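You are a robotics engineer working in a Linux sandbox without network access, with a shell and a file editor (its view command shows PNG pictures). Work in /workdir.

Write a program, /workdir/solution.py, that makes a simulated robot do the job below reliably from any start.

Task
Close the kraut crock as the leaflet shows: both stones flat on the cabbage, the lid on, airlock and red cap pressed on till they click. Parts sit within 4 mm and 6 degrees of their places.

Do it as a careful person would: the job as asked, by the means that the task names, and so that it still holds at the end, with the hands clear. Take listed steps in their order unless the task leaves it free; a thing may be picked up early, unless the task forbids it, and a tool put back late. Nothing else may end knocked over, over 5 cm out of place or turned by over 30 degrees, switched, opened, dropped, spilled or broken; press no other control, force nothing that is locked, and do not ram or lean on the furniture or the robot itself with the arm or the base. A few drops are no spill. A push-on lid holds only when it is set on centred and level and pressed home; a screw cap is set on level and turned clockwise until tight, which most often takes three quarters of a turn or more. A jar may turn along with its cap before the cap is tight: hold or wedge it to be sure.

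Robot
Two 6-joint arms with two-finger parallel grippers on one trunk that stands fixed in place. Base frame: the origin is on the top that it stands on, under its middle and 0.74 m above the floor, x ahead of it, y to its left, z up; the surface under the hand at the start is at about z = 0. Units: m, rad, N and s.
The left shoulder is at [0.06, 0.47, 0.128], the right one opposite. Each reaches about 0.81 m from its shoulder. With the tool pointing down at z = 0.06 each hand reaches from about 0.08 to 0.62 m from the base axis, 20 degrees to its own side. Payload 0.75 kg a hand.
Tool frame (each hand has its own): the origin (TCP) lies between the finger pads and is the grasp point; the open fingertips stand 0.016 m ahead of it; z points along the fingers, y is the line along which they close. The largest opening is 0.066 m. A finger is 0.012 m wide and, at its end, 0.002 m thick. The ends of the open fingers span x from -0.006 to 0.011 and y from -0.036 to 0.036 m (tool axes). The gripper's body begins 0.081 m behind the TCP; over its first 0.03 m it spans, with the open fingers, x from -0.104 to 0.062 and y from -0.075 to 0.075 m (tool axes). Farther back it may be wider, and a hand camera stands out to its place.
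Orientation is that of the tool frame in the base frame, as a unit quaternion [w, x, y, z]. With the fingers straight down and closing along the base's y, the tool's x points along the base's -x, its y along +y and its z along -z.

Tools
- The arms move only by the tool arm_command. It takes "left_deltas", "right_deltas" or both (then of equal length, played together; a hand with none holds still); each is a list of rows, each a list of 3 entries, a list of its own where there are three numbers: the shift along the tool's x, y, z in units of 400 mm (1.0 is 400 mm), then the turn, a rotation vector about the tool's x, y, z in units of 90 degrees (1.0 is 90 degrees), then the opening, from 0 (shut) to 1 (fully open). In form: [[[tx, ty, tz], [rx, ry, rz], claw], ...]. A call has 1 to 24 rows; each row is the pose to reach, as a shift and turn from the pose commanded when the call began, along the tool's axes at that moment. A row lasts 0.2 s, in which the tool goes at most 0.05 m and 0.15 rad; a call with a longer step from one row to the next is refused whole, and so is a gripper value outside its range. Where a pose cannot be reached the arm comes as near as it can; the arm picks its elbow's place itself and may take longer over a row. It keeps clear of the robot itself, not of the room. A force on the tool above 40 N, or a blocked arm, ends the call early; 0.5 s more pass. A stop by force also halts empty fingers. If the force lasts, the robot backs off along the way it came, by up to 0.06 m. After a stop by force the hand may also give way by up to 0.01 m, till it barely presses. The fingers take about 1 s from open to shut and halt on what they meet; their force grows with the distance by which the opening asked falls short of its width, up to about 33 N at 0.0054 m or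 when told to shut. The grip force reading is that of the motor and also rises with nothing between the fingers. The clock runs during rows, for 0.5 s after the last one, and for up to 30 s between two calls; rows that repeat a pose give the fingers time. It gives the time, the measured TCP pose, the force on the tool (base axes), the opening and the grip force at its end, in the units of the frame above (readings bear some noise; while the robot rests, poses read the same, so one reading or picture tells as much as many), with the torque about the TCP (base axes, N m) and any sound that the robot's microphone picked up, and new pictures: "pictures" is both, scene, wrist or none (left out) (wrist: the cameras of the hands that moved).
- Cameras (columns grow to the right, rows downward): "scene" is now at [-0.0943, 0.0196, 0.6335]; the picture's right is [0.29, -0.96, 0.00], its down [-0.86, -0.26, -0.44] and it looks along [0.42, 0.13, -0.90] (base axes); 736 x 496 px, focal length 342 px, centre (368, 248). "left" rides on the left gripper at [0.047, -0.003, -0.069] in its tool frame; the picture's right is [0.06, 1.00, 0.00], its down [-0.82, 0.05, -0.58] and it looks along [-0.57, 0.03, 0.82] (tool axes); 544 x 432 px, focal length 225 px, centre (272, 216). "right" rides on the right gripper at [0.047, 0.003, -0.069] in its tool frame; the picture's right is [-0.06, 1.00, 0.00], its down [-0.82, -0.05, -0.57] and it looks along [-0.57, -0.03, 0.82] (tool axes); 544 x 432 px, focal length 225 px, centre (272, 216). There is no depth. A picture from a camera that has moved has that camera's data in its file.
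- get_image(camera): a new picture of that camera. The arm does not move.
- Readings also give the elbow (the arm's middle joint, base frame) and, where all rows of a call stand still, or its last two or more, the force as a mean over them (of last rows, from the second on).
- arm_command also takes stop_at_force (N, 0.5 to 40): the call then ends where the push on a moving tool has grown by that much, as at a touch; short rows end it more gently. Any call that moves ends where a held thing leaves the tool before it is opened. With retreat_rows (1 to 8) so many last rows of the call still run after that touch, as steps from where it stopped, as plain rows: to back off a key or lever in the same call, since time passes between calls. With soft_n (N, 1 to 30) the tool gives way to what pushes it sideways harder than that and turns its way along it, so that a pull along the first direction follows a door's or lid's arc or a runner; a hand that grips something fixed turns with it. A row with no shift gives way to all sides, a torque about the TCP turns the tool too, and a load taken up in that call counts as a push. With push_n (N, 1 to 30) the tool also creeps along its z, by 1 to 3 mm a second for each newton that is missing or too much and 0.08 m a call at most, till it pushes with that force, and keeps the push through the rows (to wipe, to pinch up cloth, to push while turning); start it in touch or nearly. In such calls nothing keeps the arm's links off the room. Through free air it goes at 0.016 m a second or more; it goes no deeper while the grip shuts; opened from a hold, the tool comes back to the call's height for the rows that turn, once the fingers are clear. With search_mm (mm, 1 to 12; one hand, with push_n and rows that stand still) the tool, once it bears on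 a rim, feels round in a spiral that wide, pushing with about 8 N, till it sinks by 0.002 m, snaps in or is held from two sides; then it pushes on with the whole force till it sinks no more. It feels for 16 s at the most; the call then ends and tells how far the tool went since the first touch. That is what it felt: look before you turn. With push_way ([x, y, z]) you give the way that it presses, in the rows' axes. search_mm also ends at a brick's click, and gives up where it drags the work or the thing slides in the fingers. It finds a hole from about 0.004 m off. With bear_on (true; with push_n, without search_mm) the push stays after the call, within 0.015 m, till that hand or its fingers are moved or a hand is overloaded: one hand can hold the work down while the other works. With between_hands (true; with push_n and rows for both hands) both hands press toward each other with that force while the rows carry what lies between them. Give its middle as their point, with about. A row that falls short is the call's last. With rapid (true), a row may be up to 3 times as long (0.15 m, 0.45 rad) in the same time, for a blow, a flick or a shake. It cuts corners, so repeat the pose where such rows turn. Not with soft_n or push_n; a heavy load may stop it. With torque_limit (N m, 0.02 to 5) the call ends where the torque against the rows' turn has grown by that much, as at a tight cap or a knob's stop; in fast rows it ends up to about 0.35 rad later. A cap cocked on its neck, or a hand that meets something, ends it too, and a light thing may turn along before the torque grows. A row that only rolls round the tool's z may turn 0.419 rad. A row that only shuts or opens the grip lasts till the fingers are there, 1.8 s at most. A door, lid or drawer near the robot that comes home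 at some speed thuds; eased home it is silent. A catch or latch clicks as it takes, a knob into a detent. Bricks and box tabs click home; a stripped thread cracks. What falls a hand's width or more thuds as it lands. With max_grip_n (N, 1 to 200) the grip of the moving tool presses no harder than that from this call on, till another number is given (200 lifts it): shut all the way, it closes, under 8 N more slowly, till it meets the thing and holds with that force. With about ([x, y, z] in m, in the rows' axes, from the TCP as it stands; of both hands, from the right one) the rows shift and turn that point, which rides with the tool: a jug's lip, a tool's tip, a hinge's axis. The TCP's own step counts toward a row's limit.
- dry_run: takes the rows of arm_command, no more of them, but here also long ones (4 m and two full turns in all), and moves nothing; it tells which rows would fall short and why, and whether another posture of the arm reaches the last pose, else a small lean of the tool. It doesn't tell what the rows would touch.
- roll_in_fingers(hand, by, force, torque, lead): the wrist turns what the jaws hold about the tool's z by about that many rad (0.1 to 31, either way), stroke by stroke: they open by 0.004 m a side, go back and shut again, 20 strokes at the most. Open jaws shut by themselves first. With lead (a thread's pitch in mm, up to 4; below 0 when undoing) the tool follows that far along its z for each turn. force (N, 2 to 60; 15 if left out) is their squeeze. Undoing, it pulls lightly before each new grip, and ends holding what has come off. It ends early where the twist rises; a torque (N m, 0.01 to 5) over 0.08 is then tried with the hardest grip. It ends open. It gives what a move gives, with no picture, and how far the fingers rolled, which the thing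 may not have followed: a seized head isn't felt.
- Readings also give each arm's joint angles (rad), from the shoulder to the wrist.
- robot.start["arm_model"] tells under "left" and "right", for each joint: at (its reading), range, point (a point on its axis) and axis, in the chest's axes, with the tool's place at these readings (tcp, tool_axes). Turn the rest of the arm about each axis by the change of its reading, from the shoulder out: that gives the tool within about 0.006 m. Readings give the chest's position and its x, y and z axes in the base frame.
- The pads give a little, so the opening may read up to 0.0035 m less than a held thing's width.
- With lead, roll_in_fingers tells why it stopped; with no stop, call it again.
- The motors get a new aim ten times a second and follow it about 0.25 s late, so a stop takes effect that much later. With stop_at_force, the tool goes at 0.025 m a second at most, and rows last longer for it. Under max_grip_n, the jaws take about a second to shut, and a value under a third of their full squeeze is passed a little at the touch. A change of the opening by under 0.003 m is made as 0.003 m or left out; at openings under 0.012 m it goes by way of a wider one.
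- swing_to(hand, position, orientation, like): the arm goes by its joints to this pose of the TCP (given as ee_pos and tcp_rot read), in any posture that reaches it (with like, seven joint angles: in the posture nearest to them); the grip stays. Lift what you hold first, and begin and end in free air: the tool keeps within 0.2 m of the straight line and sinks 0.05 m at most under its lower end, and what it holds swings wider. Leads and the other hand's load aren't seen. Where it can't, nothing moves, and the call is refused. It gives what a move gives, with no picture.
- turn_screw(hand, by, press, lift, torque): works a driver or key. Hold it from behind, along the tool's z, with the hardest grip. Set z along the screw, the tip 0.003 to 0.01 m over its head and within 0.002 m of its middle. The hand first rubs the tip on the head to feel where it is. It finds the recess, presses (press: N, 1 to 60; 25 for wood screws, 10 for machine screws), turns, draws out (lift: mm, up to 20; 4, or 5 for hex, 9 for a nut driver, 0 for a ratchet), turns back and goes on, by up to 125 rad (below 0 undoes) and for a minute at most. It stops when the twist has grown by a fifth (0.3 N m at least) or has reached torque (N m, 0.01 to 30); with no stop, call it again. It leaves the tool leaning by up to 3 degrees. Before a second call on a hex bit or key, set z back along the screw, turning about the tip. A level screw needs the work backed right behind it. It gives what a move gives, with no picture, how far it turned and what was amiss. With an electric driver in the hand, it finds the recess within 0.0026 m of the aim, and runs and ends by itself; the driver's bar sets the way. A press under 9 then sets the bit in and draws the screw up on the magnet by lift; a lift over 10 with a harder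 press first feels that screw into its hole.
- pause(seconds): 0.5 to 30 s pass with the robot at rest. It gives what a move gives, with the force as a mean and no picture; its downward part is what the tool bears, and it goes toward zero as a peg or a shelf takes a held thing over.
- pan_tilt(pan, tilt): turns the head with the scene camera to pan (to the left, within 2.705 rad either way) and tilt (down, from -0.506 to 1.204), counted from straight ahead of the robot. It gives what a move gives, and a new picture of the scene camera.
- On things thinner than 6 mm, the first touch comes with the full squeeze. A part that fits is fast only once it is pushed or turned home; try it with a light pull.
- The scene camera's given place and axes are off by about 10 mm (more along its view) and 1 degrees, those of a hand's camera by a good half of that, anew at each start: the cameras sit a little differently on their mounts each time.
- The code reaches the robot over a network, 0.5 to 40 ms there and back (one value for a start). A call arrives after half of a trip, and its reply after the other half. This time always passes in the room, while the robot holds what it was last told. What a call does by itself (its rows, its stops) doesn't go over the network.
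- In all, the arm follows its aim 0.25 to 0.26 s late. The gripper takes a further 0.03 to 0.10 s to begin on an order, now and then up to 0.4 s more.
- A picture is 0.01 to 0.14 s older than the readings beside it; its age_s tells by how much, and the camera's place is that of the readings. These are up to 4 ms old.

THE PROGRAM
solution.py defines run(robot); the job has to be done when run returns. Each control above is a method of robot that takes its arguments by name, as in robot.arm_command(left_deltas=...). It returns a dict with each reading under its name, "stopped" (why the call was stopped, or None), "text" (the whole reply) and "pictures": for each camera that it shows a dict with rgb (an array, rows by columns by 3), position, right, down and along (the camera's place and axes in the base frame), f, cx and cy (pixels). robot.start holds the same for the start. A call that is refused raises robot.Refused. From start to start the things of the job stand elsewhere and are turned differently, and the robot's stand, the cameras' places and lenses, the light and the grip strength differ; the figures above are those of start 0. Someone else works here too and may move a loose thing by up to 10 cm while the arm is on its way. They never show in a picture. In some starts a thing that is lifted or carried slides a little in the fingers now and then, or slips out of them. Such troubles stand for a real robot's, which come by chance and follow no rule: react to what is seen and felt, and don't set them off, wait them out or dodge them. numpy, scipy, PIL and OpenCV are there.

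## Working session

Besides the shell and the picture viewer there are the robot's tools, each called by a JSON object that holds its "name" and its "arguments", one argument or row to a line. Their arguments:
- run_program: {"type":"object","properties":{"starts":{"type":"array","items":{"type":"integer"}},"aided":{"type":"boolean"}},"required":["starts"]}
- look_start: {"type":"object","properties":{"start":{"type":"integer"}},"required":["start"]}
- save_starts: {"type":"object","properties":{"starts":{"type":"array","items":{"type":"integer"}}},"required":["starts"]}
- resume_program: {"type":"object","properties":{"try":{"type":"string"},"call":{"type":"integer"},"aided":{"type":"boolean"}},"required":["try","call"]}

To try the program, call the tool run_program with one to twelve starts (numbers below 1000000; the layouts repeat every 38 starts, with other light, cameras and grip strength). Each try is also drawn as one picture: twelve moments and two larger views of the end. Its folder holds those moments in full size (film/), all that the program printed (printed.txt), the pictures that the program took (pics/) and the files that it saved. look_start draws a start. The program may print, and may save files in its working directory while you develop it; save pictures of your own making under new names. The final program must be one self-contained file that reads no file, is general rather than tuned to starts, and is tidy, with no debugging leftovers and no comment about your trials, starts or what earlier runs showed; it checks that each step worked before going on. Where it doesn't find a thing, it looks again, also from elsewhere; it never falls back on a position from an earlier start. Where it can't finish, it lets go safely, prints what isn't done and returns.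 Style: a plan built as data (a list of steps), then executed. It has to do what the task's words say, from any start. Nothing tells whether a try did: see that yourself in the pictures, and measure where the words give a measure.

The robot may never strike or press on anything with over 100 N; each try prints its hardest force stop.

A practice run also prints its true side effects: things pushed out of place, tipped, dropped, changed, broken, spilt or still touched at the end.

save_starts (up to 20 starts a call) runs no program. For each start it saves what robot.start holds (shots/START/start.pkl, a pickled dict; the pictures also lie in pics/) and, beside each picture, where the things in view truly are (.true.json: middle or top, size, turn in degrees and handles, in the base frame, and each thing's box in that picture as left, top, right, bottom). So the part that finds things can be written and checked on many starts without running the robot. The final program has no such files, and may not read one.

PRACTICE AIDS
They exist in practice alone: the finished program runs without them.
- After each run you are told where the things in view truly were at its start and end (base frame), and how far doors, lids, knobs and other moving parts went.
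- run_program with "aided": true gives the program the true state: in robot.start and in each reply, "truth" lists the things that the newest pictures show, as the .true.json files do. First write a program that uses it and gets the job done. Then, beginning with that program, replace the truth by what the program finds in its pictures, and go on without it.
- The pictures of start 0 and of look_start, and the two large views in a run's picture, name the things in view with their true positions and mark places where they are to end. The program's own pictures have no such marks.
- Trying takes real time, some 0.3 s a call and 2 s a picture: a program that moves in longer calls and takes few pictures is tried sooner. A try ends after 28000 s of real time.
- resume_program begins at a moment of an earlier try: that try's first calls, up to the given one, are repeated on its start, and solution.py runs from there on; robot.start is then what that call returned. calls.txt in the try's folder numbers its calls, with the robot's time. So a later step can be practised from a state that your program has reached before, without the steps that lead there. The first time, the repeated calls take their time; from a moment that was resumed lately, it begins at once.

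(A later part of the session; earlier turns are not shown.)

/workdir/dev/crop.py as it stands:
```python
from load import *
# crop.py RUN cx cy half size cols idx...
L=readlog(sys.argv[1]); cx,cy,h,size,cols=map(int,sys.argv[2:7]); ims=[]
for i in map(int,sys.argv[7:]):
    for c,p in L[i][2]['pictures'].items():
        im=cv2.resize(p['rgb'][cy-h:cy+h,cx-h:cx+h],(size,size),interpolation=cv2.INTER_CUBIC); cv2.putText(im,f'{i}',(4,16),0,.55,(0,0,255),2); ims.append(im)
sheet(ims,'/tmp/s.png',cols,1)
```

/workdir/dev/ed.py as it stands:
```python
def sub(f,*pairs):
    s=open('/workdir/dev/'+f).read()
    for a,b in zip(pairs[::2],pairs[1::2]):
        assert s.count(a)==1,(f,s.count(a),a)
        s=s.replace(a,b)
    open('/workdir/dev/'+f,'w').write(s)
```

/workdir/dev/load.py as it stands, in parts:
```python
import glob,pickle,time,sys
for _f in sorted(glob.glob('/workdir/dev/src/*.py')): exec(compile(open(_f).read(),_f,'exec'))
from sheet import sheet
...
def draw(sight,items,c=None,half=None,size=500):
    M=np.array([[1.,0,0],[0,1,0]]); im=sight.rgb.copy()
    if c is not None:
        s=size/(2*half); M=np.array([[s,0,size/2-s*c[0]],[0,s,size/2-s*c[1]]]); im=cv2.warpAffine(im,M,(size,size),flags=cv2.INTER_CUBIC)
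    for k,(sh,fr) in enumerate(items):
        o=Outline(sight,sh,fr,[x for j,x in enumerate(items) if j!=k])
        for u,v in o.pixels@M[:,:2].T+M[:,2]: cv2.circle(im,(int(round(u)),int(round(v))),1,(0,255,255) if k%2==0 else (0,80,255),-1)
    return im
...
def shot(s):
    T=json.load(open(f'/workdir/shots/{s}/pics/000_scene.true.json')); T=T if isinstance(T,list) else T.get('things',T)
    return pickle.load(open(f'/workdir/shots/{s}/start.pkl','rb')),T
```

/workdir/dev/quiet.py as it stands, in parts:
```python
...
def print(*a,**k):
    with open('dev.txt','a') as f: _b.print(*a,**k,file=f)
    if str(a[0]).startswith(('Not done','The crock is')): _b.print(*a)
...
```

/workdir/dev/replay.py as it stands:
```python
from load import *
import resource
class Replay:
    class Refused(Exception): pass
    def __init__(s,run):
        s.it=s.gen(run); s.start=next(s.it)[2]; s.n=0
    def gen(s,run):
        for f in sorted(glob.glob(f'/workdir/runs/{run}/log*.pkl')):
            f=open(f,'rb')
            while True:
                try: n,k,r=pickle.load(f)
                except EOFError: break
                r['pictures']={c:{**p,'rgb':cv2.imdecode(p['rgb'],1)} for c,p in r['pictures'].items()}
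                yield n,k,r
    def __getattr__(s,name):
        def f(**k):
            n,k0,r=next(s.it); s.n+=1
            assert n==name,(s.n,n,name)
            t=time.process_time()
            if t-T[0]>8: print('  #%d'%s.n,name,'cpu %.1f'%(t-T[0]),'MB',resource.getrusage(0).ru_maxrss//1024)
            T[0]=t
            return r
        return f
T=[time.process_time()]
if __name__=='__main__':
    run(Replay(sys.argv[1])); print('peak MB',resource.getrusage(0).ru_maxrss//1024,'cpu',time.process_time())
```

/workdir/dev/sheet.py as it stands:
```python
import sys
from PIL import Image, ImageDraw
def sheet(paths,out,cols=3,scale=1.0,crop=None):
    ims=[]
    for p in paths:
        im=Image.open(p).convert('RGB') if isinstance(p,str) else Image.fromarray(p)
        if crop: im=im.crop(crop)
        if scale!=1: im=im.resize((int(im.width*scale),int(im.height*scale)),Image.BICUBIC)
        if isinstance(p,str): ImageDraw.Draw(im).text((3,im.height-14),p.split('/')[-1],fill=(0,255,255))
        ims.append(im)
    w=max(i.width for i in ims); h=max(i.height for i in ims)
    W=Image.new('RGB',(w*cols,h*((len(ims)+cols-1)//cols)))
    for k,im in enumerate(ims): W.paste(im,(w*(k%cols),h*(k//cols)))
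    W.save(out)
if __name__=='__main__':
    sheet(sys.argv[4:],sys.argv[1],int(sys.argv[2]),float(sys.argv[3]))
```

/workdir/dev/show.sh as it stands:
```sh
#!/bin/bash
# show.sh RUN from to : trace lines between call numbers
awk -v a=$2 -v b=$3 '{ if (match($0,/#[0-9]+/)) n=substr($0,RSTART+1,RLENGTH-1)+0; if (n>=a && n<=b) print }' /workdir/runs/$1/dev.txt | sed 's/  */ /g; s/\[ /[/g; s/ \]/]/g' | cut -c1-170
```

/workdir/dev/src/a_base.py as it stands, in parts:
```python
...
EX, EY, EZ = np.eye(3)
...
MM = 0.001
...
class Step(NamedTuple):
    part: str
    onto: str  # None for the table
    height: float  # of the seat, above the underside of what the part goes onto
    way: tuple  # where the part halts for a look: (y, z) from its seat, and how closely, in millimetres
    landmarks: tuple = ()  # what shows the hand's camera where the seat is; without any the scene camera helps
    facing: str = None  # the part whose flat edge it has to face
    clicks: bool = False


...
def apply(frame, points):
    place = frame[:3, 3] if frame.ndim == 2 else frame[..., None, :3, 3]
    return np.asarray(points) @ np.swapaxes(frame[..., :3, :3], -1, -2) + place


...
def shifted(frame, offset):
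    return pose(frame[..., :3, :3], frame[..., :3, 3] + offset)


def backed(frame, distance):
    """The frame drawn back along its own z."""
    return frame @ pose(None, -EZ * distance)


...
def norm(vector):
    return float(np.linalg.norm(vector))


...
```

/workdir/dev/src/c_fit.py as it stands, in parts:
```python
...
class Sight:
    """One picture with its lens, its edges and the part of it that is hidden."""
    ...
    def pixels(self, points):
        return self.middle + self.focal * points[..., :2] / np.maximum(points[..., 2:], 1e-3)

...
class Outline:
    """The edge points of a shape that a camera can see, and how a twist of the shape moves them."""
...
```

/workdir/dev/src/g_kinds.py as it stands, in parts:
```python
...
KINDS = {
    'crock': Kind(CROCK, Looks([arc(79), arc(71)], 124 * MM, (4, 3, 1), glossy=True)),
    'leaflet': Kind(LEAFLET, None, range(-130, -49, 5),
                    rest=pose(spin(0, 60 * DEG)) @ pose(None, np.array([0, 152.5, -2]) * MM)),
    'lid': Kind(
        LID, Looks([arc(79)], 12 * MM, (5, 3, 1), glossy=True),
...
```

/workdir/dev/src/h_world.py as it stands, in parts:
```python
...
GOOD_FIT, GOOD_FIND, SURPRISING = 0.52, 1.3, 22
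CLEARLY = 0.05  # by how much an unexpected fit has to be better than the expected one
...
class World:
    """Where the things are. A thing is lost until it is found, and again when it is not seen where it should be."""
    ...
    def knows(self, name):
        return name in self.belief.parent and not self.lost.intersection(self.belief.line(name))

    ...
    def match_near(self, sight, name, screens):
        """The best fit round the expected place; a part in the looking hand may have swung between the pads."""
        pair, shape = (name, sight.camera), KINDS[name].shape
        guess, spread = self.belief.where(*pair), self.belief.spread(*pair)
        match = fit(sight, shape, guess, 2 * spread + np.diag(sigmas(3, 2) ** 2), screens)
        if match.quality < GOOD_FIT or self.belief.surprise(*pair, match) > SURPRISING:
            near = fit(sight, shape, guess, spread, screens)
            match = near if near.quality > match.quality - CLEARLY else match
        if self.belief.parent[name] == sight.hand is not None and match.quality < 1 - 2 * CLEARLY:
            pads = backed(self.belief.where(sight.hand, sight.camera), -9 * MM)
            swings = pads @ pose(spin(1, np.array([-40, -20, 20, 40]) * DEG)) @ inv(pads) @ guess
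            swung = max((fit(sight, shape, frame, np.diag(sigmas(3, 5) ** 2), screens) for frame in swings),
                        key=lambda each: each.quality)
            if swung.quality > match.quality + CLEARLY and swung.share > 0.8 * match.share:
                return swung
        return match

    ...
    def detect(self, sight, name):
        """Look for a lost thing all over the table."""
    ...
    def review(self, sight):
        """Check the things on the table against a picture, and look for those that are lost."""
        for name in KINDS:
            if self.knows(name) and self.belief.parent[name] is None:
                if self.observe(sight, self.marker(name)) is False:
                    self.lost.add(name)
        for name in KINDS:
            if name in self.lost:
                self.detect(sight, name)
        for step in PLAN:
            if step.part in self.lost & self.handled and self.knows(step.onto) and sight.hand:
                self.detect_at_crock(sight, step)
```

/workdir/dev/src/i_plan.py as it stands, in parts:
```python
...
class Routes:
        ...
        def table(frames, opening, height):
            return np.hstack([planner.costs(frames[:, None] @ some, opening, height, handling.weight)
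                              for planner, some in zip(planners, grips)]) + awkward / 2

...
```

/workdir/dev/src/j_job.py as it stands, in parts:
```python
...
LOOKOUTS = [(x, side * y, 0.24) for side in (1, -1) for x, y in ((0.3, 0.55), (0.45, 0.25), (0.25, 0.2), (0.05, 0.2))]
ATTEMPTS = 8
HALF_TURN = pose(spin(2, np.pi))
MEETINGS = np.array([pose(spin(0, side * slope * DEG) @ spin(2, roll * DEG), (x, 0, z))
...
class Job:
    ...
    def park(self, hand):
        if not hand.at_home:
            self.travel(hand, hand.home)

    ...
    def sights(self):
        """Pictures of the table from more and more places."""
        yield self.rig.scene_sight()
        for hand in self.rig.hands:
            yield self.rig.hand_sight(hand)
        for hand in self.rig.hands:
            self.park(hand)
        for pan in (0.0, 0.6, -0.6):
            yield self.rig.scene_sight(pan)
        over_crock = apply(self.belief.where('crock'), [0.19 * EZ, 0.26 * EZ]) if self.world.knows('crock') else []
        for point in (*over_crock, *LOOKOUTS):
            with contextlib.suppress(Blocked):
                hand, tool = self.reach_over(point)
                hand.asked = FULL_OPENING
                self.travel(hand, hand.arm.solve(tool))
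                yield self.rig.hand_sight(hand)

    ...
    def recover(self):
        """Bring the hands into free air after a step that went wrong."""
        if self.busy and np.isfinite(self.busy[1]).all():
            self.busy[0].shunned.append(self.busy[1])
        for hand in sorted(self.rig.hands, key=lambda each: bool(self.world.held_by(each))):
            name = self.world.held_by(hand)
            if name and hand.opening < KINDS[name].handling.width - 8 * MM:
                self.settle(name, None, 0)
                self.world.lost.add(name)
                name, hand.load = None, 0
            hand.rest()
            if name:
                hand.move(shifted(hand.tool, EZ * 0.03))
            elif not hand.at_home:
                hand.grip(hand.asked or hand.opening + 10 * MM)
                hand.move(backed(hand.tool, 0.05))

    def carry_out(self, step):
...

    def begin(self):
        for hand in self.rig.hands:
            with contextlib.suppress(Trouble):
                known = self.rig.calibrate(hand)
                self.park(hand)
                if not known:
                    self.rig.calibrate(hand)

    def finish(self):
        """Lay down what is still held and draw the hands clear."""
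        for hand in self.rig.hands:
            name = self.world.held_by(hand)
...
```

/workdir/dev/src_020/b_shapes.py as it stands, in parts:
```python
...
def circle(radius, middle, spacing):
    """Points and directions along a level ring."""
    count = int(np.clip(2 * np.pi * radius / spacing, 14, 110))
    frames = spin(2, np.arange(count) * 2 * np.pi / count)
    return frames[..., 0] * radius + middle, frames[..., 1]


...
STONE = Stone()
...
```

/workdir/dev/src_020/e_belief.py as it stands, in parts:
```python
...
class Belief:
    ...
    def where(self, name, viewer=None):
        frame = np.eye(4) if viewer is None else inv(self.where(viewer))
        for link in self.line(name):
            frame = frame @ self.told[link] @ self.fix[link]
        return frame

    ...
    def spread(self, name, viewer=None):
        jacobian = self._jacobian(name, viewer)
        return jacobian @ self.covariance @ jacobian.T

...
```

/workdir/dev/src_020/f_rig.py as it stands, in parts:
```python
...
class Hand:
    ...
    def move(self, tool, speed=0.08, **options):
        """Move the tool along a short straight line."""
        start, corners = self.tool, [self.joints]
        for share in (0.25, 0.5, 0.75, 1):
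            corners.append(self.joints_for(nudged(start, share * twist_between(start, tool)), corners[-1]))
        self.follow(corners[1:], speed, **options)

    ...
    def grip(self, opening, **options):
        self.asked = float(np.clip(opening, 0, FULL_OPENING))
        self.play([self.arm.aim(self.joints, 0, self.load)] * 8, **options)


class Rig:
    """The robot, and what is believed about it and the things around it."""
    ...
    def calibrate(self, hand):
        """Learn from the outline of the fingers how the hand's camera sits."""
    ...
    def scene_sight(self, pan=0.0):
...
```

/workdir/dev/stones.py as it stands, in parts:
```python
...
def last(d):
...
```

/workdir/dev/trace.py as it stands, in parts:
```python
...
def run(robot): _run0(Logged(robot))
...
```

```bash
cd /workdir/dev; ./show.sh 022_start2004 62 80 | grep -v " stone 1 True" | cut -c1-150;  ./show.sh 022_start2004 187 212 | grep -v " lid True\|airlock True\| s " | cut -c1-150
```

```text
 move #62 l [281.1 -90.7 165.8] miss [0.2 -0.2 0.9 -0.1 -0.4 -0.1] F [3.3 -7.2 -1.5] o13.6
 see #63 l stone 2 True q0.61 sh0.42 sur [2 2] [-0.1 0.3 -0.3 0.4 0.5 0.2] true [275 -93 149] t2 err [1.8 -0.6 1.]
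 see #63 l crock True q0.86 sh0.24 sur [0 0] [-0.2 0.1 -0. -0.1 0. 0.1] true [304 -93 63] t0 err [1.9 0.1 -0.5]
 move #64 l [276.3 -91.7 126.7] miss [1. 0.5 1.7 -0.2 -0.2 -0.] F [0.5 -1. -1.2] o13.6
 see #65 l stone 2 True q0.63 sh0.41 sur [2 2] [-0.2 0.4 0.1 0.5 0.4 0.3] true [271 -93 111] t2 err [1.6 -1.5 0.7]
 see #65 l crock True q0.80 sh0.22 sur [1 1] [-0.1 -0.2 0.4 0. 0.1 0.2] true [304 -93 63] t0 err [1.8 -0. -0.5]
 move #66 l [275.9 -91.4 110.6] miss [0.1 -0.4 0.2 0.2 0. 0.2] F [-0.3 -1. -1.1] o13.6
 see #67 l stone 2 True q0.79 sh0.30 sur [89 1] [-0.3 2.6 4. -0.3 0.1 1.6] true [270 -94 94] t1 err [0.6 -5.4 0.1]
 move #68 l [273.4 -83.5 110.5] miss [1.3 -3.6 -0.4 -0.9 -0.6 -0.1] F [5.7 -15.6 -5.5] o13.6
 see #69 l stone 2 True q0.65 sh0.33 sur [5 5] [0. 0.4 0.6 1.1 0.6 -0.2] true [268 -89 94] t2 err [1. -6.9 -0.2]
 see #69 l stone 1 None q0.81 sh0.29 sur [49 49] [-3.1 0.5 -3.8 0.1 -0.2 -0.3] true [339 -93 89] t0 err [-1.2 1.8 2.2]
 move #70 l [273.5 -82.4 110.3] miss [0.2 -2.6 1.5 -0.5 -0.7 -0.1] F [6. -15.2 -4.2] o13.6
 see #71 l stone 2 True q0.79 sh0.27 sur [5 5] [0.1 -0.1 -0.1 -1.2 -0.8 0.3] true [267 -87 95] t3 err [0.9 -6.1 0.4]
 see #71 l crock True q0.65 sh0.16 sur [7 7] [2.8 -0.2 0.6 0.3 0.1 0.3] true [303 -91 63] t0 err [1.3 0.7 -0.5]
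 see #71 l stone 1 None q0.76 sh0.29 sur [48 48] [-3.4 0.5 -3.2 0.2 -0.3 -0.2] true [338 -91 89] t0 err [-0.2 -0.1 2.2]
 move #72 l [274.2 -83.6 110.5] miss [-1.1 -1. 1.6 -0.6 -0. -0.3] F [0. -3.2 -4.1] o13.6
 see #73 l stone 2 True q0.84 sh0.27 sur [1 1] [-0.1 0. 0.1 -0.4 -0.4 0.] true [267 -86 95] t3 err [0.2 -6.2 0.8]
 see #73 l crock True q0.67 sh0.16 sur [2 2] [-0.4 -0.6 0.2 0.1 -0. -0.] true [303 -90 63] t0 err [1.2 -0.2 -0.5]
 see #73 l stone 1 None q0.81 sh0.29 sur [67 67] [-3.7 0.2 -4.4 -0.4 -0.9 0.1] true [337 -91 89] t0 err [0.8 -0.1 2.2]
 move #74 l [274.1 -83.8 105.5] miss [-0.9 -1.3 4.4 -0.7 0.1 0.] F [0.7 -2. -0.8] o13.6
 press #75 1 miss [-1. -1.2 4.1 -0.6 -0.1 -0.] F [2.4 -7.8 -0.2] o13.6
 press #76 3 miss [-1.3 -0.8 2.8 -0.2 -0.1 -0.2] F [3.3 -8.1 3.4] o13.6
 press #77 0 miss [0. 0. -0.1 0.1 -0.1 -0.1] F [3.3 -7.2 -0.9] o13.6
 grip #78 22.0 -> 21.5 0.0
 move #79 l [274. -49.9 162.7] miss [-0.4 1.4 -3.3 0.9 0.3 -0.1] F [4. -5.1 0.9] o21.6
 see #80 l stone 2 True q0.78 sh0.51 sur [4 4] [1.7 -3.2 -2.1 -0. -0.7 0.7] true [267 -86 89] t0 err [0.9 -3.5 0.5]
 see #80 l crock True q0.75 sh0.59 sur [1 1] [-0.7 0.6 1.1 -0.2 -0. 0.] true [303 -90 63] t0 err [1.1 -0.2 -0.5]
CHECK stone 2 [-0.6 1. 0.5] tilt 0.4
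ATTEMPT lid #80 t 123.3 cpu 28
 choose cap right tool z [-0.09, 0.65, -0.76] 
 see #188 r cap True q0.87 sh0.77 sur [1 1] [-0.1 0.1 0.1 -0.4 -0.8 -0.6] true [305 -92 257] t30 err [3.6 -0.8 -2.6]
 hollow False q0.17
 travel #191 r [294.3 -92.3 259.2] [1.26, 0.06, 1.56, -0.63, 1.33, -1.8] miss [-4. 6. 2. 4. -8. -2.]
 see #192 r cap True q0.85 sh0.77 sur [2 2] [0.4 -0.1 -0.5 0.3 1.3 0.6] true [302 -91 253] t31 err [1.4 -0.8 -1.5]
 move #193 r [295.7 -92. 231.9] miss [-0.7 1.3 2.1 0.3 -0.3 0.1] F [0. 2. 3.8] o38.0
 see #194 r cap True q0.84 sh0.76 sur [0 0] [0.1 0.1 0.2 0.1 0.4 0.] true [302 -88 228] t31 err [2. -1.6 -1.7]
 move #195 r [295.8 -91.8 232.] miss [-1.4 1.1 1.8 0.2 -0.1 0.2] F [-1.6 -1.6 0.9] o38.0
 see #196 r cap True q0.85 sh0.76 sur [0 0] [0.1 0. 0.1 0.1 0.2 -0.] true [302 -88 228] t30 err [1.3 -1.7 -2.]
 move #197 r [295.8 -91.8 232.1] miss [-1.4 0.9 1.8 0.3 -0.3 0.2] F [-2.3 -0.7 1.5] o38.0
 see #198 r cap True q0.85 sh0.76 sur [0 0] [0.1 -0. 0.1 0.1 0.4 -0.1] true [302 -88 228] t30 err [1.3 -1.8 -2.]
 move #199 r [295.9 -91.8 232.1] miss [-1.5 0.5 1.6 0.2 -0.2 0.4] F [-2.4 -1.5 2.4] o38.0
 see #200 r cap True q0.85 sh0.77 sur [0 0] [-0.1 0.1 -0. -0.2 -0.5 0.1] true [303 -88 228] t30 err [0.2 -2.2 -2.2]
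 move #201 r [295.9 -91.7 224.1] miss [1.9 1.2 6.6 0.6 -0.7 0.3] F [-0.6 1.7 9.1] o38.0
 see #202 r cap True q0.94 sh0.70 sur [17 1] [-0.6 -2.6 0.4 19.1 -0.4 -0.6] true [306 -87 225] t19 err [0.9 -1.8 -2.6]
 press #203 3 miss [2.9 -2.7 6.9 -0.4 0.3 -1.1] F [0.4 -1.7 2.1] o38.0
 press #204 6 miss [2.4 -1.5 4.1 -0.1 0.4 -0.8] F [-0.8 0.3 7.9] o37.8
 press #205 9 miss [0.6 -1.7 -0. -0.5 0.7 -0.6] F [-1.5 -1.3 10.5] o37.8
 press #206 12 miss [0.5 -1.9 -0.2 -0.1 0.3 -0.4] F [-2.3 1. 18.] o37.8
 press #207 15 miss [0.3 -1.9 -0.4 -0. 0.1 -0.4] F [-2.1 -0.9 19.7] o37.8
 press #208 0 miss [-0.1 0.1 -0. -0. 0.1 -0.] F [-0.1 -0.3 5.3] o37.8
 grip #209 60.0 -> 59.8 0.1
 move #210 r [275.8 -98.4 280.2] miss [3.6 -2.1 -6.7 -0.8 0.7 -1.] F [0.7 0.2 -1.2] o59.8
 see #211 r cap True q0.99 sh1.00 sur [1 1] [-1.1 1.5 0.5 -1.9 -2.3 -0.4] true [302 -91 210] t0 err [2.1 -1.3 -1.3]
CHECK cap [-0.8 0.8 -1.5] tilt 1.8
```

```bash
cd /workdir/dev; grep " r cap" ../runs/019_start28/dev.txt | sed 's/  */ /g; s/\[ /[/g' | tail -32 | cut -c1-130; python crop.py 022_start2004 272 160 170 500 3 65 67 73
```

```text
 see #158 r cap True q0.96 sh1.00 sur [4 4] [0.1 -0.1 1.1 -1.4 -0.1 -0. ] true [173 -403 7] t0 err [7.7 -1.4 0. ]
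 see #160 r cap True q0.82 sh1.00 sur [7 7] [0.2 0. 0.3 -1.6 0.7 0.3] true [173 -403 7] t0 err [7.6 -1.4 0. ]
 see #162 r cap True q0.84 sh1.00 sur [0 0] [0.1 -0.1 0.1 0.2 0.2 0.1] true [173 -403 7] t0 err [7.6 -1.4 0. ]
 see #165 r cap True q0.83 sh0.73 sur [9 9] [-0.8 1.1 1.2 -6.5 -2.9 -1.2] true [174 -403 47] t39 err [7.7 -2.2 -0.7]
 see #166 r cap True q0.83 sh0.76 sur [3 3] [-0.4 0.1 0.2 -0.8 -2.1 -0.8] true [174 -403 47] t39 err [7.8 -2.3 -0.8]
 see #169 r cap True q0.79 sh0.71 sur [48 1] [-0.1 0.1 -0.3 -0.5 -0.6 -0.3] true [305 -95 250] t32 err [1.5 1. -0.7]
 see #171 r cap True q0.77 sh0.70 sur [75 0] [-0. -0. 0. -0.1 -0.2 -0.1] true [306 -94 228] t32 err [1.3 0.7 -1.5]
 see #173 r cap True q0.75 sh0.76 sur [1 1] [0. -0.2 -0.3 1. 0.1 0.1] true [306 -94 228] t32 err [0.9 0.5 -1.6]
 see #175 r cap True q0.82 sh0.74 sur [54 0] [-0. 0.1 0.1 -0.5 -0.2 -0.1] true [307 -94 228] t33 err [0. 0.8 -1.5]
 see #177 r cap True q0.80 sh0.75 sur [56 1] [-0.1 -0.1 -0.2 0.5 -0.4 -0. ] true [308 -94 228] t32 err [0.1 0.8 -1.6]
 see #179 r cap True q0.85 sh0.75 sur [2 2] [-0.3 0.2 0.1 -1. -1.2 -0.5] true [310 -94 217] t33 err [0.1 0.6 -2.3]
 see #188 r cap True q0.73 sh1.00 sur [0 0] [-0.4 -0.4 0.4 0.9 1.2 0.5] true [310 -93 213] t32 err [1.1 0.2 -2.9]
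 see #198 r cap False q0.49 sh0.85 sur [] [-0.6 1.9 0.8 -0.5 0.8 0.5] true [310 -93 213] t32 err [1.4 0.5 -3.8]
 see #207 r cap False q0.42 sh1.00 sur [] [-0.1 -2.2 0. -2.8 0.7 1.6] true [310 -93 213] t32 err [1. 0.6 -3.8]
 see #216 r cap False q0.47 sh0.95 sur [] [-0.1 -3.7 1.1 4.1 0.3 1.1] true [310 -93 213] t32 err [0.9 0.3 -3.8]
 see #226 r cap True q0.79 sh1.00 sur [2 2] [0.8 0.1 -1.9 0.3 1.4 0.6] true [310 -93 213] t32 err [1. 0.2 -3.2]
 see #228 r cap True q0.75 sh1.00 sur [8 8] [-1.1 0.2 -0.7 -1.8 -4.9 -2.4] true [310 -93 213] t32 err [0.9 0.4 -3. ]
 see #230 r cap True q0.77 sh1.00 sur [6 6] [-0.1 0.1 -0.2 -1.4 -3. -1.4] true [310 -93 213] t32 err [0.8 0.4 -3. ]
 see #232 r cap True q0.60 sh1.00 sur [49 19] [0. 0.6 -0.5 -1.5 -0.9 0.8] true [310 -93 213] t32 err [0.6 -0.1 -2.8]
 see #234 r cap True q0.67 sh1.00 sur [32 13] [-0.2 0.5 -1.3 -1.9 0.2 0.2] true [310 -93 213] t32 err [0.8 0.1 -2.1]
 see #236 r cap True q0.63 sh1.00 sur [39 3] [0.2 0.2 -0.8 -1.1 0.2 0.2] true [310 -93 213] t32 err [1. 0.1 -1.8]
 see #239 r cap True q0.92 sh0.75 sur [5 5] [-0.3 1. -0.6 -5.3 -0.6 -0.2] true [310 -95 253] t33 err [0.8 0.9 -0.6]
 see #240 r cap True q0.92 sh0.75 sur [0 0] [-0. 0. -0.1 -0.3 -0.1 -0. ] true [310 -95 253] t33 err [0.8 1. -0.6]
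 see #244 r cap True q0.82 sh0.75 sur [10 10] [-0. -1.2 0.6 0.7 0.6 0.2] true [305 -95 249] t16 err [1.6 0.4 -0.1]
 see #246 r cap True q0.85 sh0.74 sur [2 2] [0.1 -0.4 0.7 0.2 0.6 0.2] true [305 -95 224] t16 err [1.5 0.3 -0.7]
 see #248 r cap True q0.85 sh0.74 sur [0 0] [0. -0.2 0.4 0.1 0.2 0.1] true [305 -95 224] t16 err [1.5 0.3 -1. ]
 see #250 r cap True q0.85 sh0.74 sur [0 0] [0.1 -0.1 0.2 0.1 0.4 0.2] true [305 -95 225] t16 err [1.2 -0. -1.5]
 see #252 r cap True q0.85 sh0.74 sur [0 0] [-0. -0. 0.2 -0.1 -0.3 -0.1] true [303 -96 225] t16 err [1.5 0.6 -1.5]
 see #254 r cap True q0.86 sh0.74 sur [0 0] [-0.1 -0.1 0.1 0.1 -0.3 -0.1] true [303 -96 224] t15 err [1.2 0.5 -1.5]
 see #263 r cap True q0.99 sh1.00 sur [0 0] [0.1 -1.5 0.3 -0.1 -0. 0. ] true [304 -95 210] t0 err [1.5 -0.9 -2.6]
 see #266 r cap True q0.92 sh0.87 sur [4 4] [-0.3 2.8 0.4 0.9 0.2 0.3] true [304 -95 210] t0 err [1.4 0.1 -1.9]
 see #268 r cap True q0.90 sh0.73 sur [0 0] [0.2 0.1 0.4 -0. -0.2 -0.2] true [304 -95 210] t0 err [1.2 0.3 -2. ]Traceback (most recent call last):
  File "/workdir/dev/crop.py", line 6, in <module>
    im=cv2.resize(p['rgb'][cy-h:cy+h,cx-h:cx+h],(size,size),interpolation=cv2.INTER_CUBIC); cv2.putText(im,f'{i}',(4,16),0,.55,(0,0,255),2); ims.append(im)
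cv2.error: OpenCV(4.12.0) /io/opencv/modules/imgproc/src/resize.cpp:4208: error: (-215:Assertion failed) !ssize.empty() in function 'resize'
```

View /tmp/s.png

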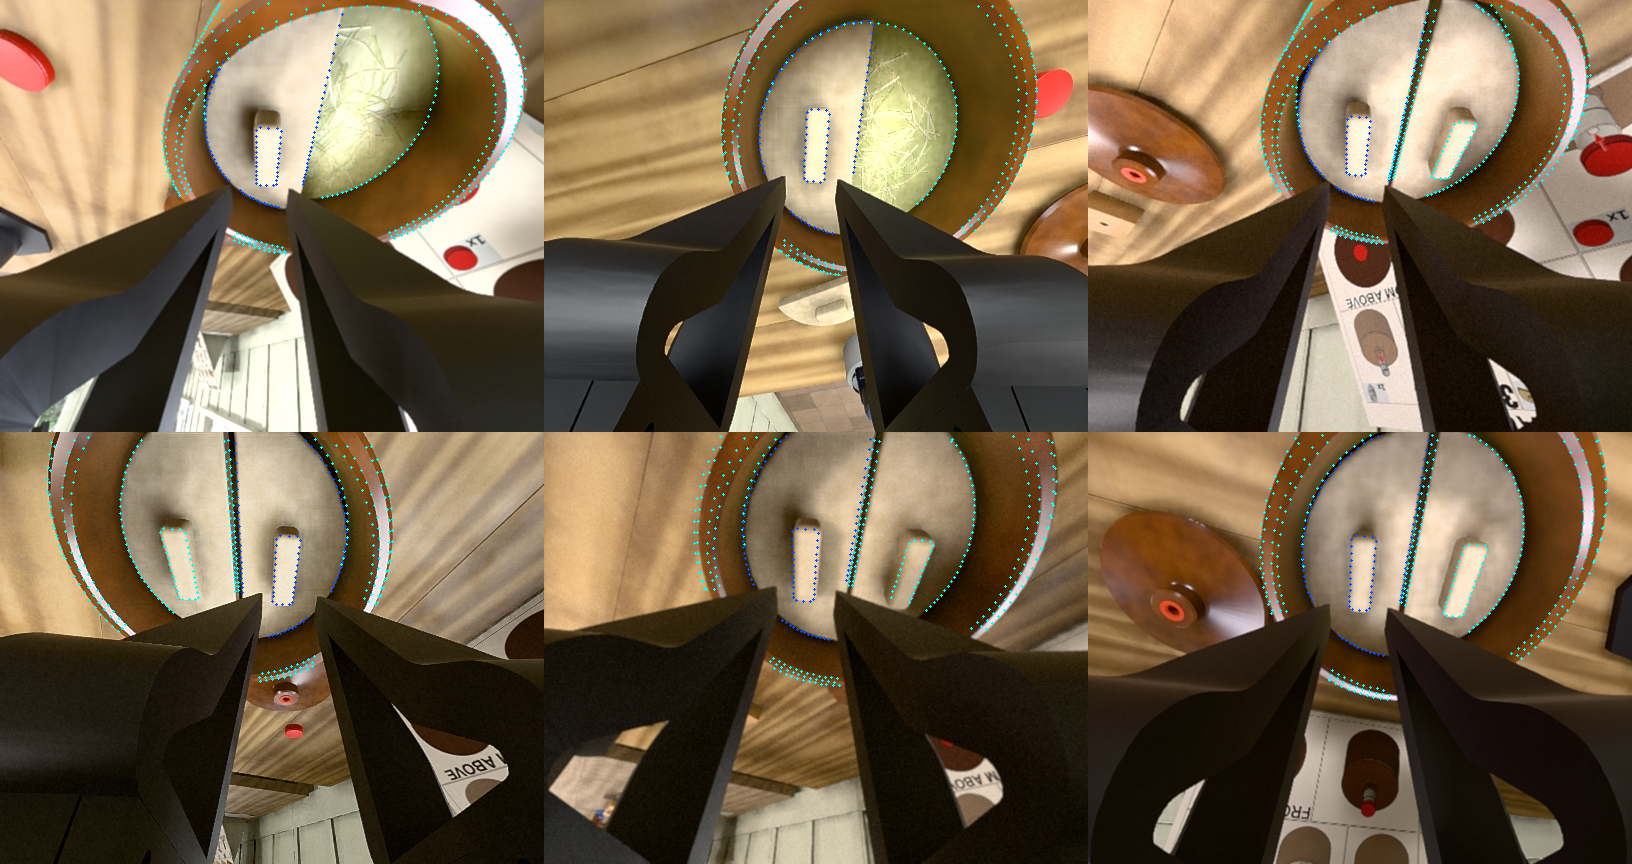

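```bash
cd /workdir/dev; cat > t45.py <<'E'
# replay RUN up to given calls; draw the guess (cyan) and the match (blue) of NAME; save the state
from replay import *
import copy
run_,name,idx=sys.argv[1],sys.argv[2],list(map(int,sys.argv[3:])); ims=[]; keep=[]
r=Replay(run_); mn=World.match_near
def g(w,si,n,sc):
    m=mn(w,si,n,sc)
    if n==name and r.n in idx:
        G=w.belief.where(n,si.camera); keep.append((si,n,sc,G,w.belief.spread(n,si.camera),m)); col=[]
        for F in(G,m.frame):
            im=si.rgb.copy()
            for u,v in Outline(si,KINDS[n].shape,F,sc).pixels: cv2.circle(im,(int(round(u)),int(round(v))),1,(0,80,255),-1)
            col.append(im)
        ims.append(np.vstack(col))
        if r.n==idx[-1]:
            cv2.imwrite('/tmp/s.png',np.hstack(ims)[...,::-1]); pickle.dump(keep,open('/tmp/keep.pkl','wb')); sys.exit()
    return m
World.match_near=g
run(r)
E
python t45.py 022_start2004 'stone 2' 65 67
```

```text
(no output)
```

View /tmp/s.png

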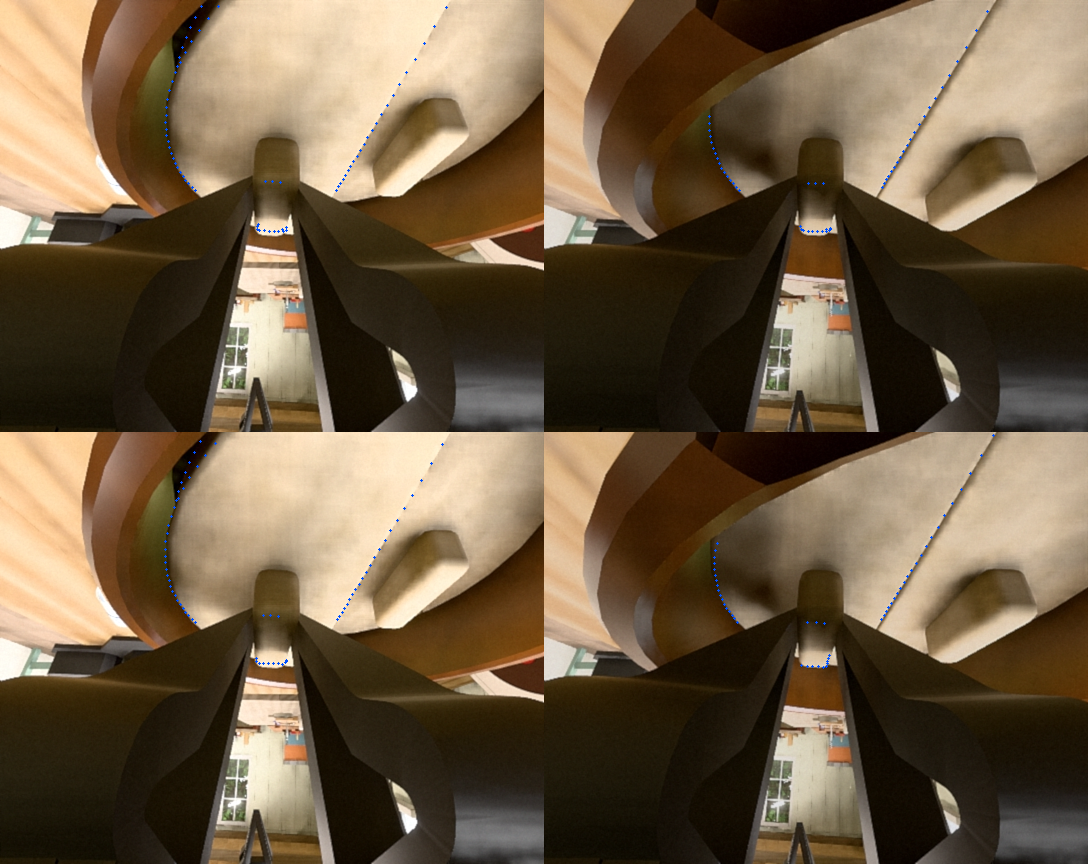

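```bash
cd /workdir/dev; cat > t46.py <<'E'
from load import *
R=pickle.load(open('/tmp/looks.pkl','rb')); ims=[]
def crop(si,F):
    c=si.pixels(apply(F,np.array([0,.03,.025]))); half=si.focal*.032/apply(F,np.array([0,.03,.025]))[2]
    ims.append(draw(si,[(STONE,F)],c,half,380))
for d,part,h,rep,tool,op,F in R[1:12:2]:
    si=Sight(rep['pictures'][h],h); crop(si,F['stone 1'])
for si,n,sc,G,sp,m in pickle.load(open('/tmp/keep.pkl','rb')):
    crop(si,[f for s,f in sc if isinstance(s,Stone)][0])
cv2.imwrite('/tmp/s.png',np.vstack([np.hstack(ims[:4]),np.hstack(ims[4:])])[...,::-1])
E
python t46.py
```

```text
(no output)
```

View /tmp/s.png

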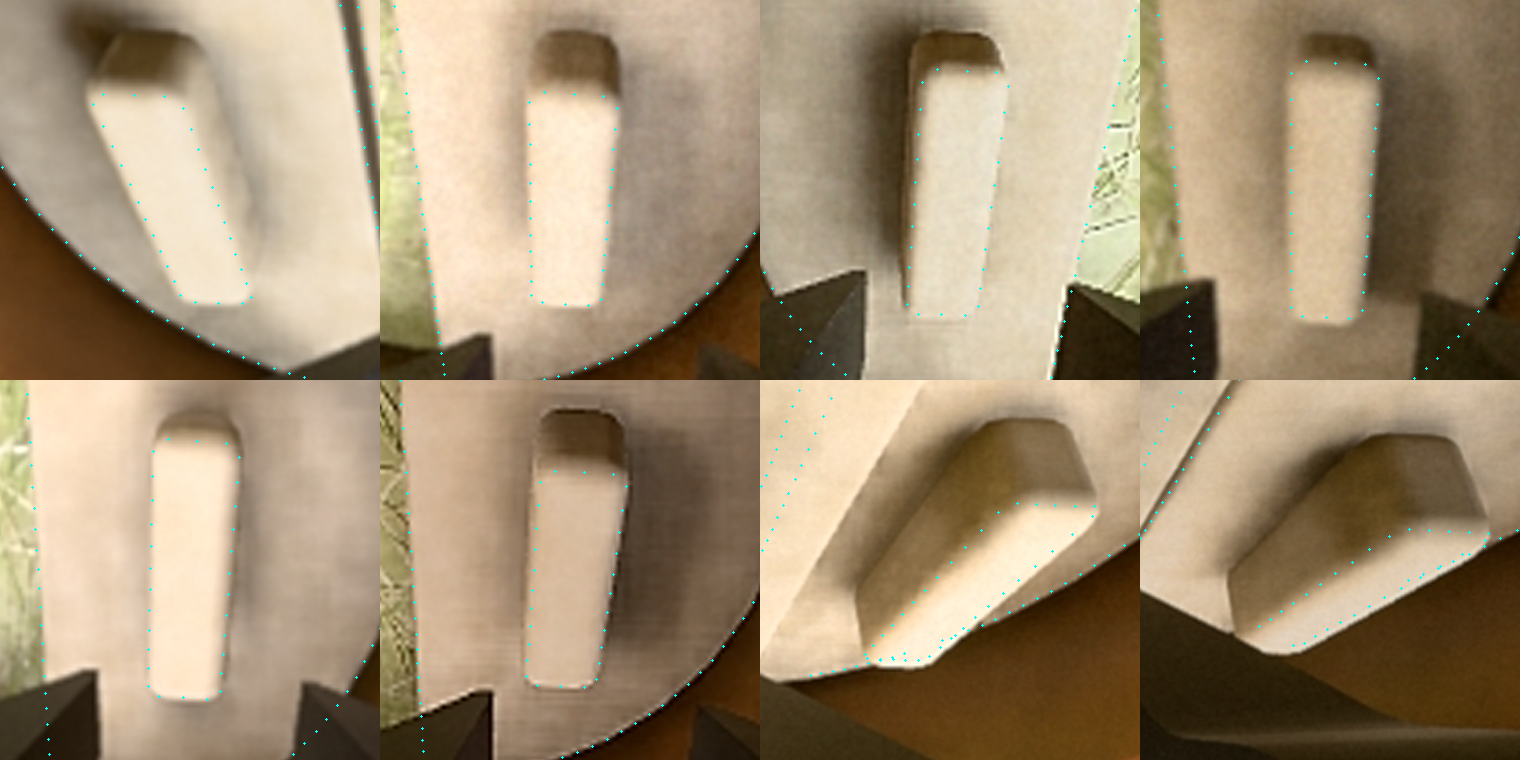

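```bash
cd /workdir/dev; cp -r src src_022
sed -i "s#glob.glob('/workdir/dev/src/\*.py')#glob.glob('/workdir/dev/'+__import__('os').environ.get('SRC','src')+'/*.py')#" load.py; mkdir -p rec; cat > rec.py <<'E'
from replay import *
from multiprocessing import Pool
cv2.setNumThreads(1)
def one(d):
    r=Replay(d); looks=[]; ops=[]; depth=[0]; cen=[None]
    def wrap(name):
        f=getattr(Belief,name)
        def g(b,*a,**k):
            if not depth[0]: ops.append((r.n,name,tuple(tuple(x) if isinstance(x,Match) else x for x in a),{n:t.copy() for n,t in b.told.items() if 'link' in n or n=='scene camera'},len(looks)-1))
            depth[0]+=1
            try: return f(b,*a,**k)
            finally: depth[0]-=1
        setattr(Belief,name,g)
    for n in('put','loosen','fade','attach','learn'): wrap(n)
    mn=World.match_near; last=[None]
    def pic(rig,c): last[0]=r.get_image(camera=c); return last[0]['pictures'][c]
    Rig.picture=pic
    def g(w,si,n,sc):
        m=mn(w,si,n,sc); b=w.belief; h=[h for h in w.rig.hands if h.name==si.hand]
        o=Outline(si,KINDS[n].shape,m.frame,sc)
        looks.append(dict(no=r.n,name=n,hand=si.hand,parent=b.parent[n],guess=b.where(n,si.camera),spread=b.spread(n,si.camera),match=tuple(m),
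            others={k:b.where(k,si.camera) for k in KINDS if k!=n and w.knows(k)},hidden=np.packbits(si.hidden),view=b.where(None,si.camera),
            tool=b.where(si.hand,si.camera) if h else None,centroid=o.points.mean(0) if len(o.points) else None,size=norm(o.points.std(0)) if len(o.points) else 0,focal=si.focal,truth=(last[0] or {}).get('truth')))
        return m
    World.match_near=g
    try: run(r)
    except Exception as e: print(d,repr(e))
    pickle.dump((looks,ops),open(f'rec/{d}.pkl','wb'))
if __name__=='__main__':
    Pool(2,maxtasksperchild=1).map(one,[d.split('/')[-1] for p in sys.argv[1:] for d in sorted(glob.glob(f'/workdir/runs/{p}_*'))],1)
E
SRC=src_022 nohup python rec.py 022 020 > /tmp/rec.log 2>&1 &
sed -n 33,53p load.py; cat /workdir/layouts.txt | head -45
```

```text
    """obs: list of [sight,frame]"""
    free=[k for k in par if k not in fixed]; nf=len(free); par=dict(par)
    for reach in sched:
        sh=make(par); sh2=[make({**par,k:par[k]+.002}) for k in free]; H=np.eye(nf)/1.5**2; g=np.zeros(nf); keep=[]; Q=[]
        for ob in obs:
            si,fr=ob; o=Outline(si,sh,fr,[]); eye=inv(fr)[:3,3]; sp=5*max(fr[2,3],.07)/si.focal
            A=apply(fr,sh.edges(eye,sp)[0]); idx=[int(np.argmin(np.abs(A-p).sum(1))) for p in o.points]
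            Js=np.zeros((len(idx),nf))
            for j,s2 in enumerate(sh2):
                B=apply(fr,s2.edges(eye,sp)[0])
                if len(B)==len(A): Js[:,j]=((si.pixels(B[idx])-o.pixels)*o.normals).sum(1)/.002
            Js[abs(Js)>20]=0
            off,cl=si.nearest_edges(o.pixels,o.normals,reach); w=cl/(1+(off/(reach/1.5))**2)**2/.35**2; Q.append(np.mean(np.sqrt(cl)*np.exp(-(off/.9)**2)))
            Jp=o.jacobian; Hp=np.linalg.inv(Jp.T@(Jp*w[:,None])+np.diag([1e4]*3+[1e3]*3)); C=Js.T@(Jp*w[:,None])
            H+=Js.T@(Js*w[:,None])-C@Hp@C.T; gp=Jp.T@(w*off); g+=Js.T@(w*off)-C@Hp@gp; keep.append((Hp,C,gp))
        d=np.linalg.solve(H,g)
        for j,k in enumerate(free): par[k]+=d[j]
        for ob,(Hp,C,gp) in zip(obs,keep): ob[1]=nudged(ob[1],Hp@(gp-C.T@d))
    sd=np.sqrt(np.diag(np.linalg.inv(H)))
    print(' '.join(f'{k}={par[k]:.2f}({sd[j]:.2f})' for j,k in enumerate(free)),'q',np.round(np.percentile(Q,[0,25,50,100]),2))
    return par
0 L [0.3308, 0.2569, 0.2479] R [0.3445, -0.0675, 0.2453] [0.29, 1.117] 341.6 224.9
     airlock              [0.107, -0.252, 0.016] [0.032, 0.032, 0.076] -172.0 90
     airlock cap          [0.026, -0.097, 0.007] [0.039, 0.039, 0.014] 143.0 0
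     crock lid            [0.272, -0.157, 0.02] [0.158, 0.158, 0.039] -69.0 0
     drilled block        [0.255, -0.31, 0.014] [0.07, 0.06, 0.028] -85.0 0
     kraut crock          [0.352, 0.06, 0.063] [0.158, 0.158, 0.125] 107.0 0
     kraut crock leaflet  [0.58, 0.198, 0.133] [0.42, 0.193, 0.265] -84.0 0
     weight stone         [0.26, 0.419, 0.017] [0.136, 0.066, 0.034] -109.0 0
     weight stone         [0.283, 0.25, 0.017] [0.136, 0.066, 0.034] -168.0 0
1 L [0.3033, 0.183, 0.2965] R [0.2782, -0.0752, 0.2882] [0.026, 0.984] 292.4 224.9
     airlock              [0.325, -0.16, 0.016] [0.032, 0.032, 0.076] -29.0 90
     airlock cap          [0.107, -0.06, 0.007] [0.039, 0.039, 0.014] 44.0 0
     crock lid            [0.19, -0.332, 0.02] [0.158, 0.158, 0.039] 96.0 0
     kraut crock          [0.342, 0.0, 0.063] [0.158, 0.158, 0.125] -70.0 0
     kraut crock leaflet  [0.63, -0.151, 0.133] [0.42, 0.193, 0.265] -85.0 0
     weight stone         [0.144, 0.059, 0.017] [0.136, 0.066, 0.034] -151.0 0
     weight stone         [0.245, 0.228, 0.017] [0.136, 0.066, 0.034] -30.0 0
2 L [0.3283, 0.1299, 0.2465] R [0.3156, -0.1574, 0.2466] [-0.072, 1.061] 322.0 224.9
     airlock              [0.381, -0.47, 0.016] [0.032, 0.032, 0.076] 107.0 90
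     airlock cap          [0.164, -0.384, 0.007] [0.039, 0.039, 0.014] 4.0 0
     crock lid            [0.238, -0.224, 0.02] [0.158, 0.158, 0.039] -35.0 0
     drilled block        [0.343, -0.383, 0.014] [0.07, 0.06, 0.028] -86.0 0
     kraut crock          [0.28, 0.017, 0.063] [0.158, 0.158, 0.125] 178.0 0
     kraut crock leaflet  [0.612, 0.099, 0.133] [0.42, 0.193, 0.265] -80.0 0
     weight stone         [0.19, 0.304, 0.017] [0.136, 0.066, 0.034] 145.0 0
     weight stone         [0.374, 0.223, 0.017] [0.136, 0.066, 0.034] 75.0 0
3 L [0.3275, 0.1329, 0.2458] R [0.3396, -0.0913, 0.2455] [-0.161, 1.038] 340.6 224.9
     airlock              [0.32, -0.209, 0.016] [0.032, 0.032, 0.076] -18.0 90
     airlock cap          [0.34, -0.312, 0.007] [0.039, 0.039, 0.014] 42.0 0
     crock lid            [0.165, -0.287, 0.02] [0.158, 0.158, 0.039] 21.0 0
     drilled block        [0.348, -0.443, 0.014] [0.07, 0.06, 0.028] -84.0 0
     kraut crock          [0.427, -0.036, 0.063] [0.158, 0.158, 0.125] -67.0 0
     kraut crock leaflet  [0.654, -0.016, 0.133] [0.42, 0.193, 0.265] -89.0 0
     weight stone         [0.115, 0.011, 0.017] [0.136, 0.066, 0.034] -95.0 0
     weight stone         [0.408, 0.346, 0.017] [0.136, 0.066, 0.034] 101.0 0
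4 L [0.3008, 0.1864, 0.289] R [0.3396, -0.0906, 0.2452] [-0.197, 1.133] 369.4 224.9
     airlock              [0.07, -0.166, 0.016] [0.032, 0.032, 0.076] -121.0 90
     airlock cap          [0.099, -0.309, 0.007] [0.039, 0.039, 0.014] -115.0 0
     crock lid            [0.316, -0.2, 0.02] [0.158, 0.158, 0.039] -173.0 0
     drilled block        [0.25, -0.36, 0.014] [0.07, 0.06, 0.028] -95.0 0
     kraut crock          [0.329, 0.035, 0.063] [0.158, 0.158, 0.125] -86.0 0
     kraut crock leaflet  [0.583, 0.038, 0.133] [0.42, 0.193, 0.265] -91.0 0
     weight stone         [0.106, 0.005, 0.017] [0.136, 0.066, 0.034] -92.0 0
     weight stone         [0.16, 0.229, 0.017] [0.136, 0.066, 0.034] 148.0 0
5 L [0.2891, 0.2046, 0.312] R [0.3451, -0.0653, 0.2444] [-0.028, 1.023] 327.1 224.9
```

```bash
cd /workdir/dev; cat > e.py <<'E'
from ed import sub
sub('src/h_world.py', '''            if name in self.lost:
                self.detect(sight, name)
''','''            if name in self.lost and (KINDS[name].looks or not sight.hand):
                self.detect(sight, name)
''',
'''        if self.belief.parent[name] == sight.hand is not None and match.quality < 1 - 2 * CLEARLY:
''','''        if self.belief.parent[name] == sight.hand is not None and match.quality < GOOD_FIT + 3 * CLEARLY:
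''',
'if swung.quality > match.quality + CLEARLY and','if swung.quality > match.quality + 3 * CLEARLY and')
sub('src/j_job.py','''            if name:
                hand.move(shifted(hand.tool, EZ * 0.03))
            elif not hand.at_home:
                hand.grip(hand.asked or hand.opening + 10 * MM)
                hand.move(backed(hand.tool, 0.05))
''','''            low = hand.tool[2, 3] < 0.25
            if name and low:
                hand.move(shifted(hand.tool, EZ * 0.03))
            elif low:
                hand.grip(hand.asked or hand.opening + 10 * MM)
                hand.move(backed(hand.tool, 0.05))
                self.park(hand)
''',
'''        for pan in (0.0, 0.6, -0.6):
''','''        for pan in PANS:
''',
'''ATTEMPTS = 8
''','''PANS = (0.0, 0.6, -0.6)
ATTEMPTS = 8
''',
'''                if not known:
                    self.rig.calibrate(hand)
''','''                if not known:
                    self.rig.calibrate(hand)
        for pan in PANS:
            if self.world.lost:
                self.world.review(self.rig.scene_sight(pan))
''','''    def begin(self):
''','''    def begin(self):
        """Get to know the hands' cameras, take the hands out of the view and look round the table."""
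''')
E
python e.py; cat > t47.py <<'E'
from load import *
im=np.full((900,1300,3),255,np.uint8); P=lambda p:(int(650-p[1]*1000),int(750-p[0]*1000))
col={'kraut crock':(0,60,140),'crock lid':(200,0,200),'airlock':(255,120,0),'airlock cap':(0,0,255),'drilled block':(0,180,180),'kraut crock leaflet':(0,0,0),'weight stone':(0,170,0)}
for s in range(38):
    for t in shot(s)[1]: cv2.putText(im,str(s),P(t['centre']),0,.4,col[t['name']],1); cv2.circle(im,P(t['centre']),3,col[t['name']],-1)
for y in(.47,-.47): cv2.circle(im,P((.06,y)),115,(0,0,0))
cv2.circle(im,P((0,0)),49,(0,0,0)); cv2.imwrite('/tmp/s.png',im)
E
python t47.py
```

```text
(no output)
```

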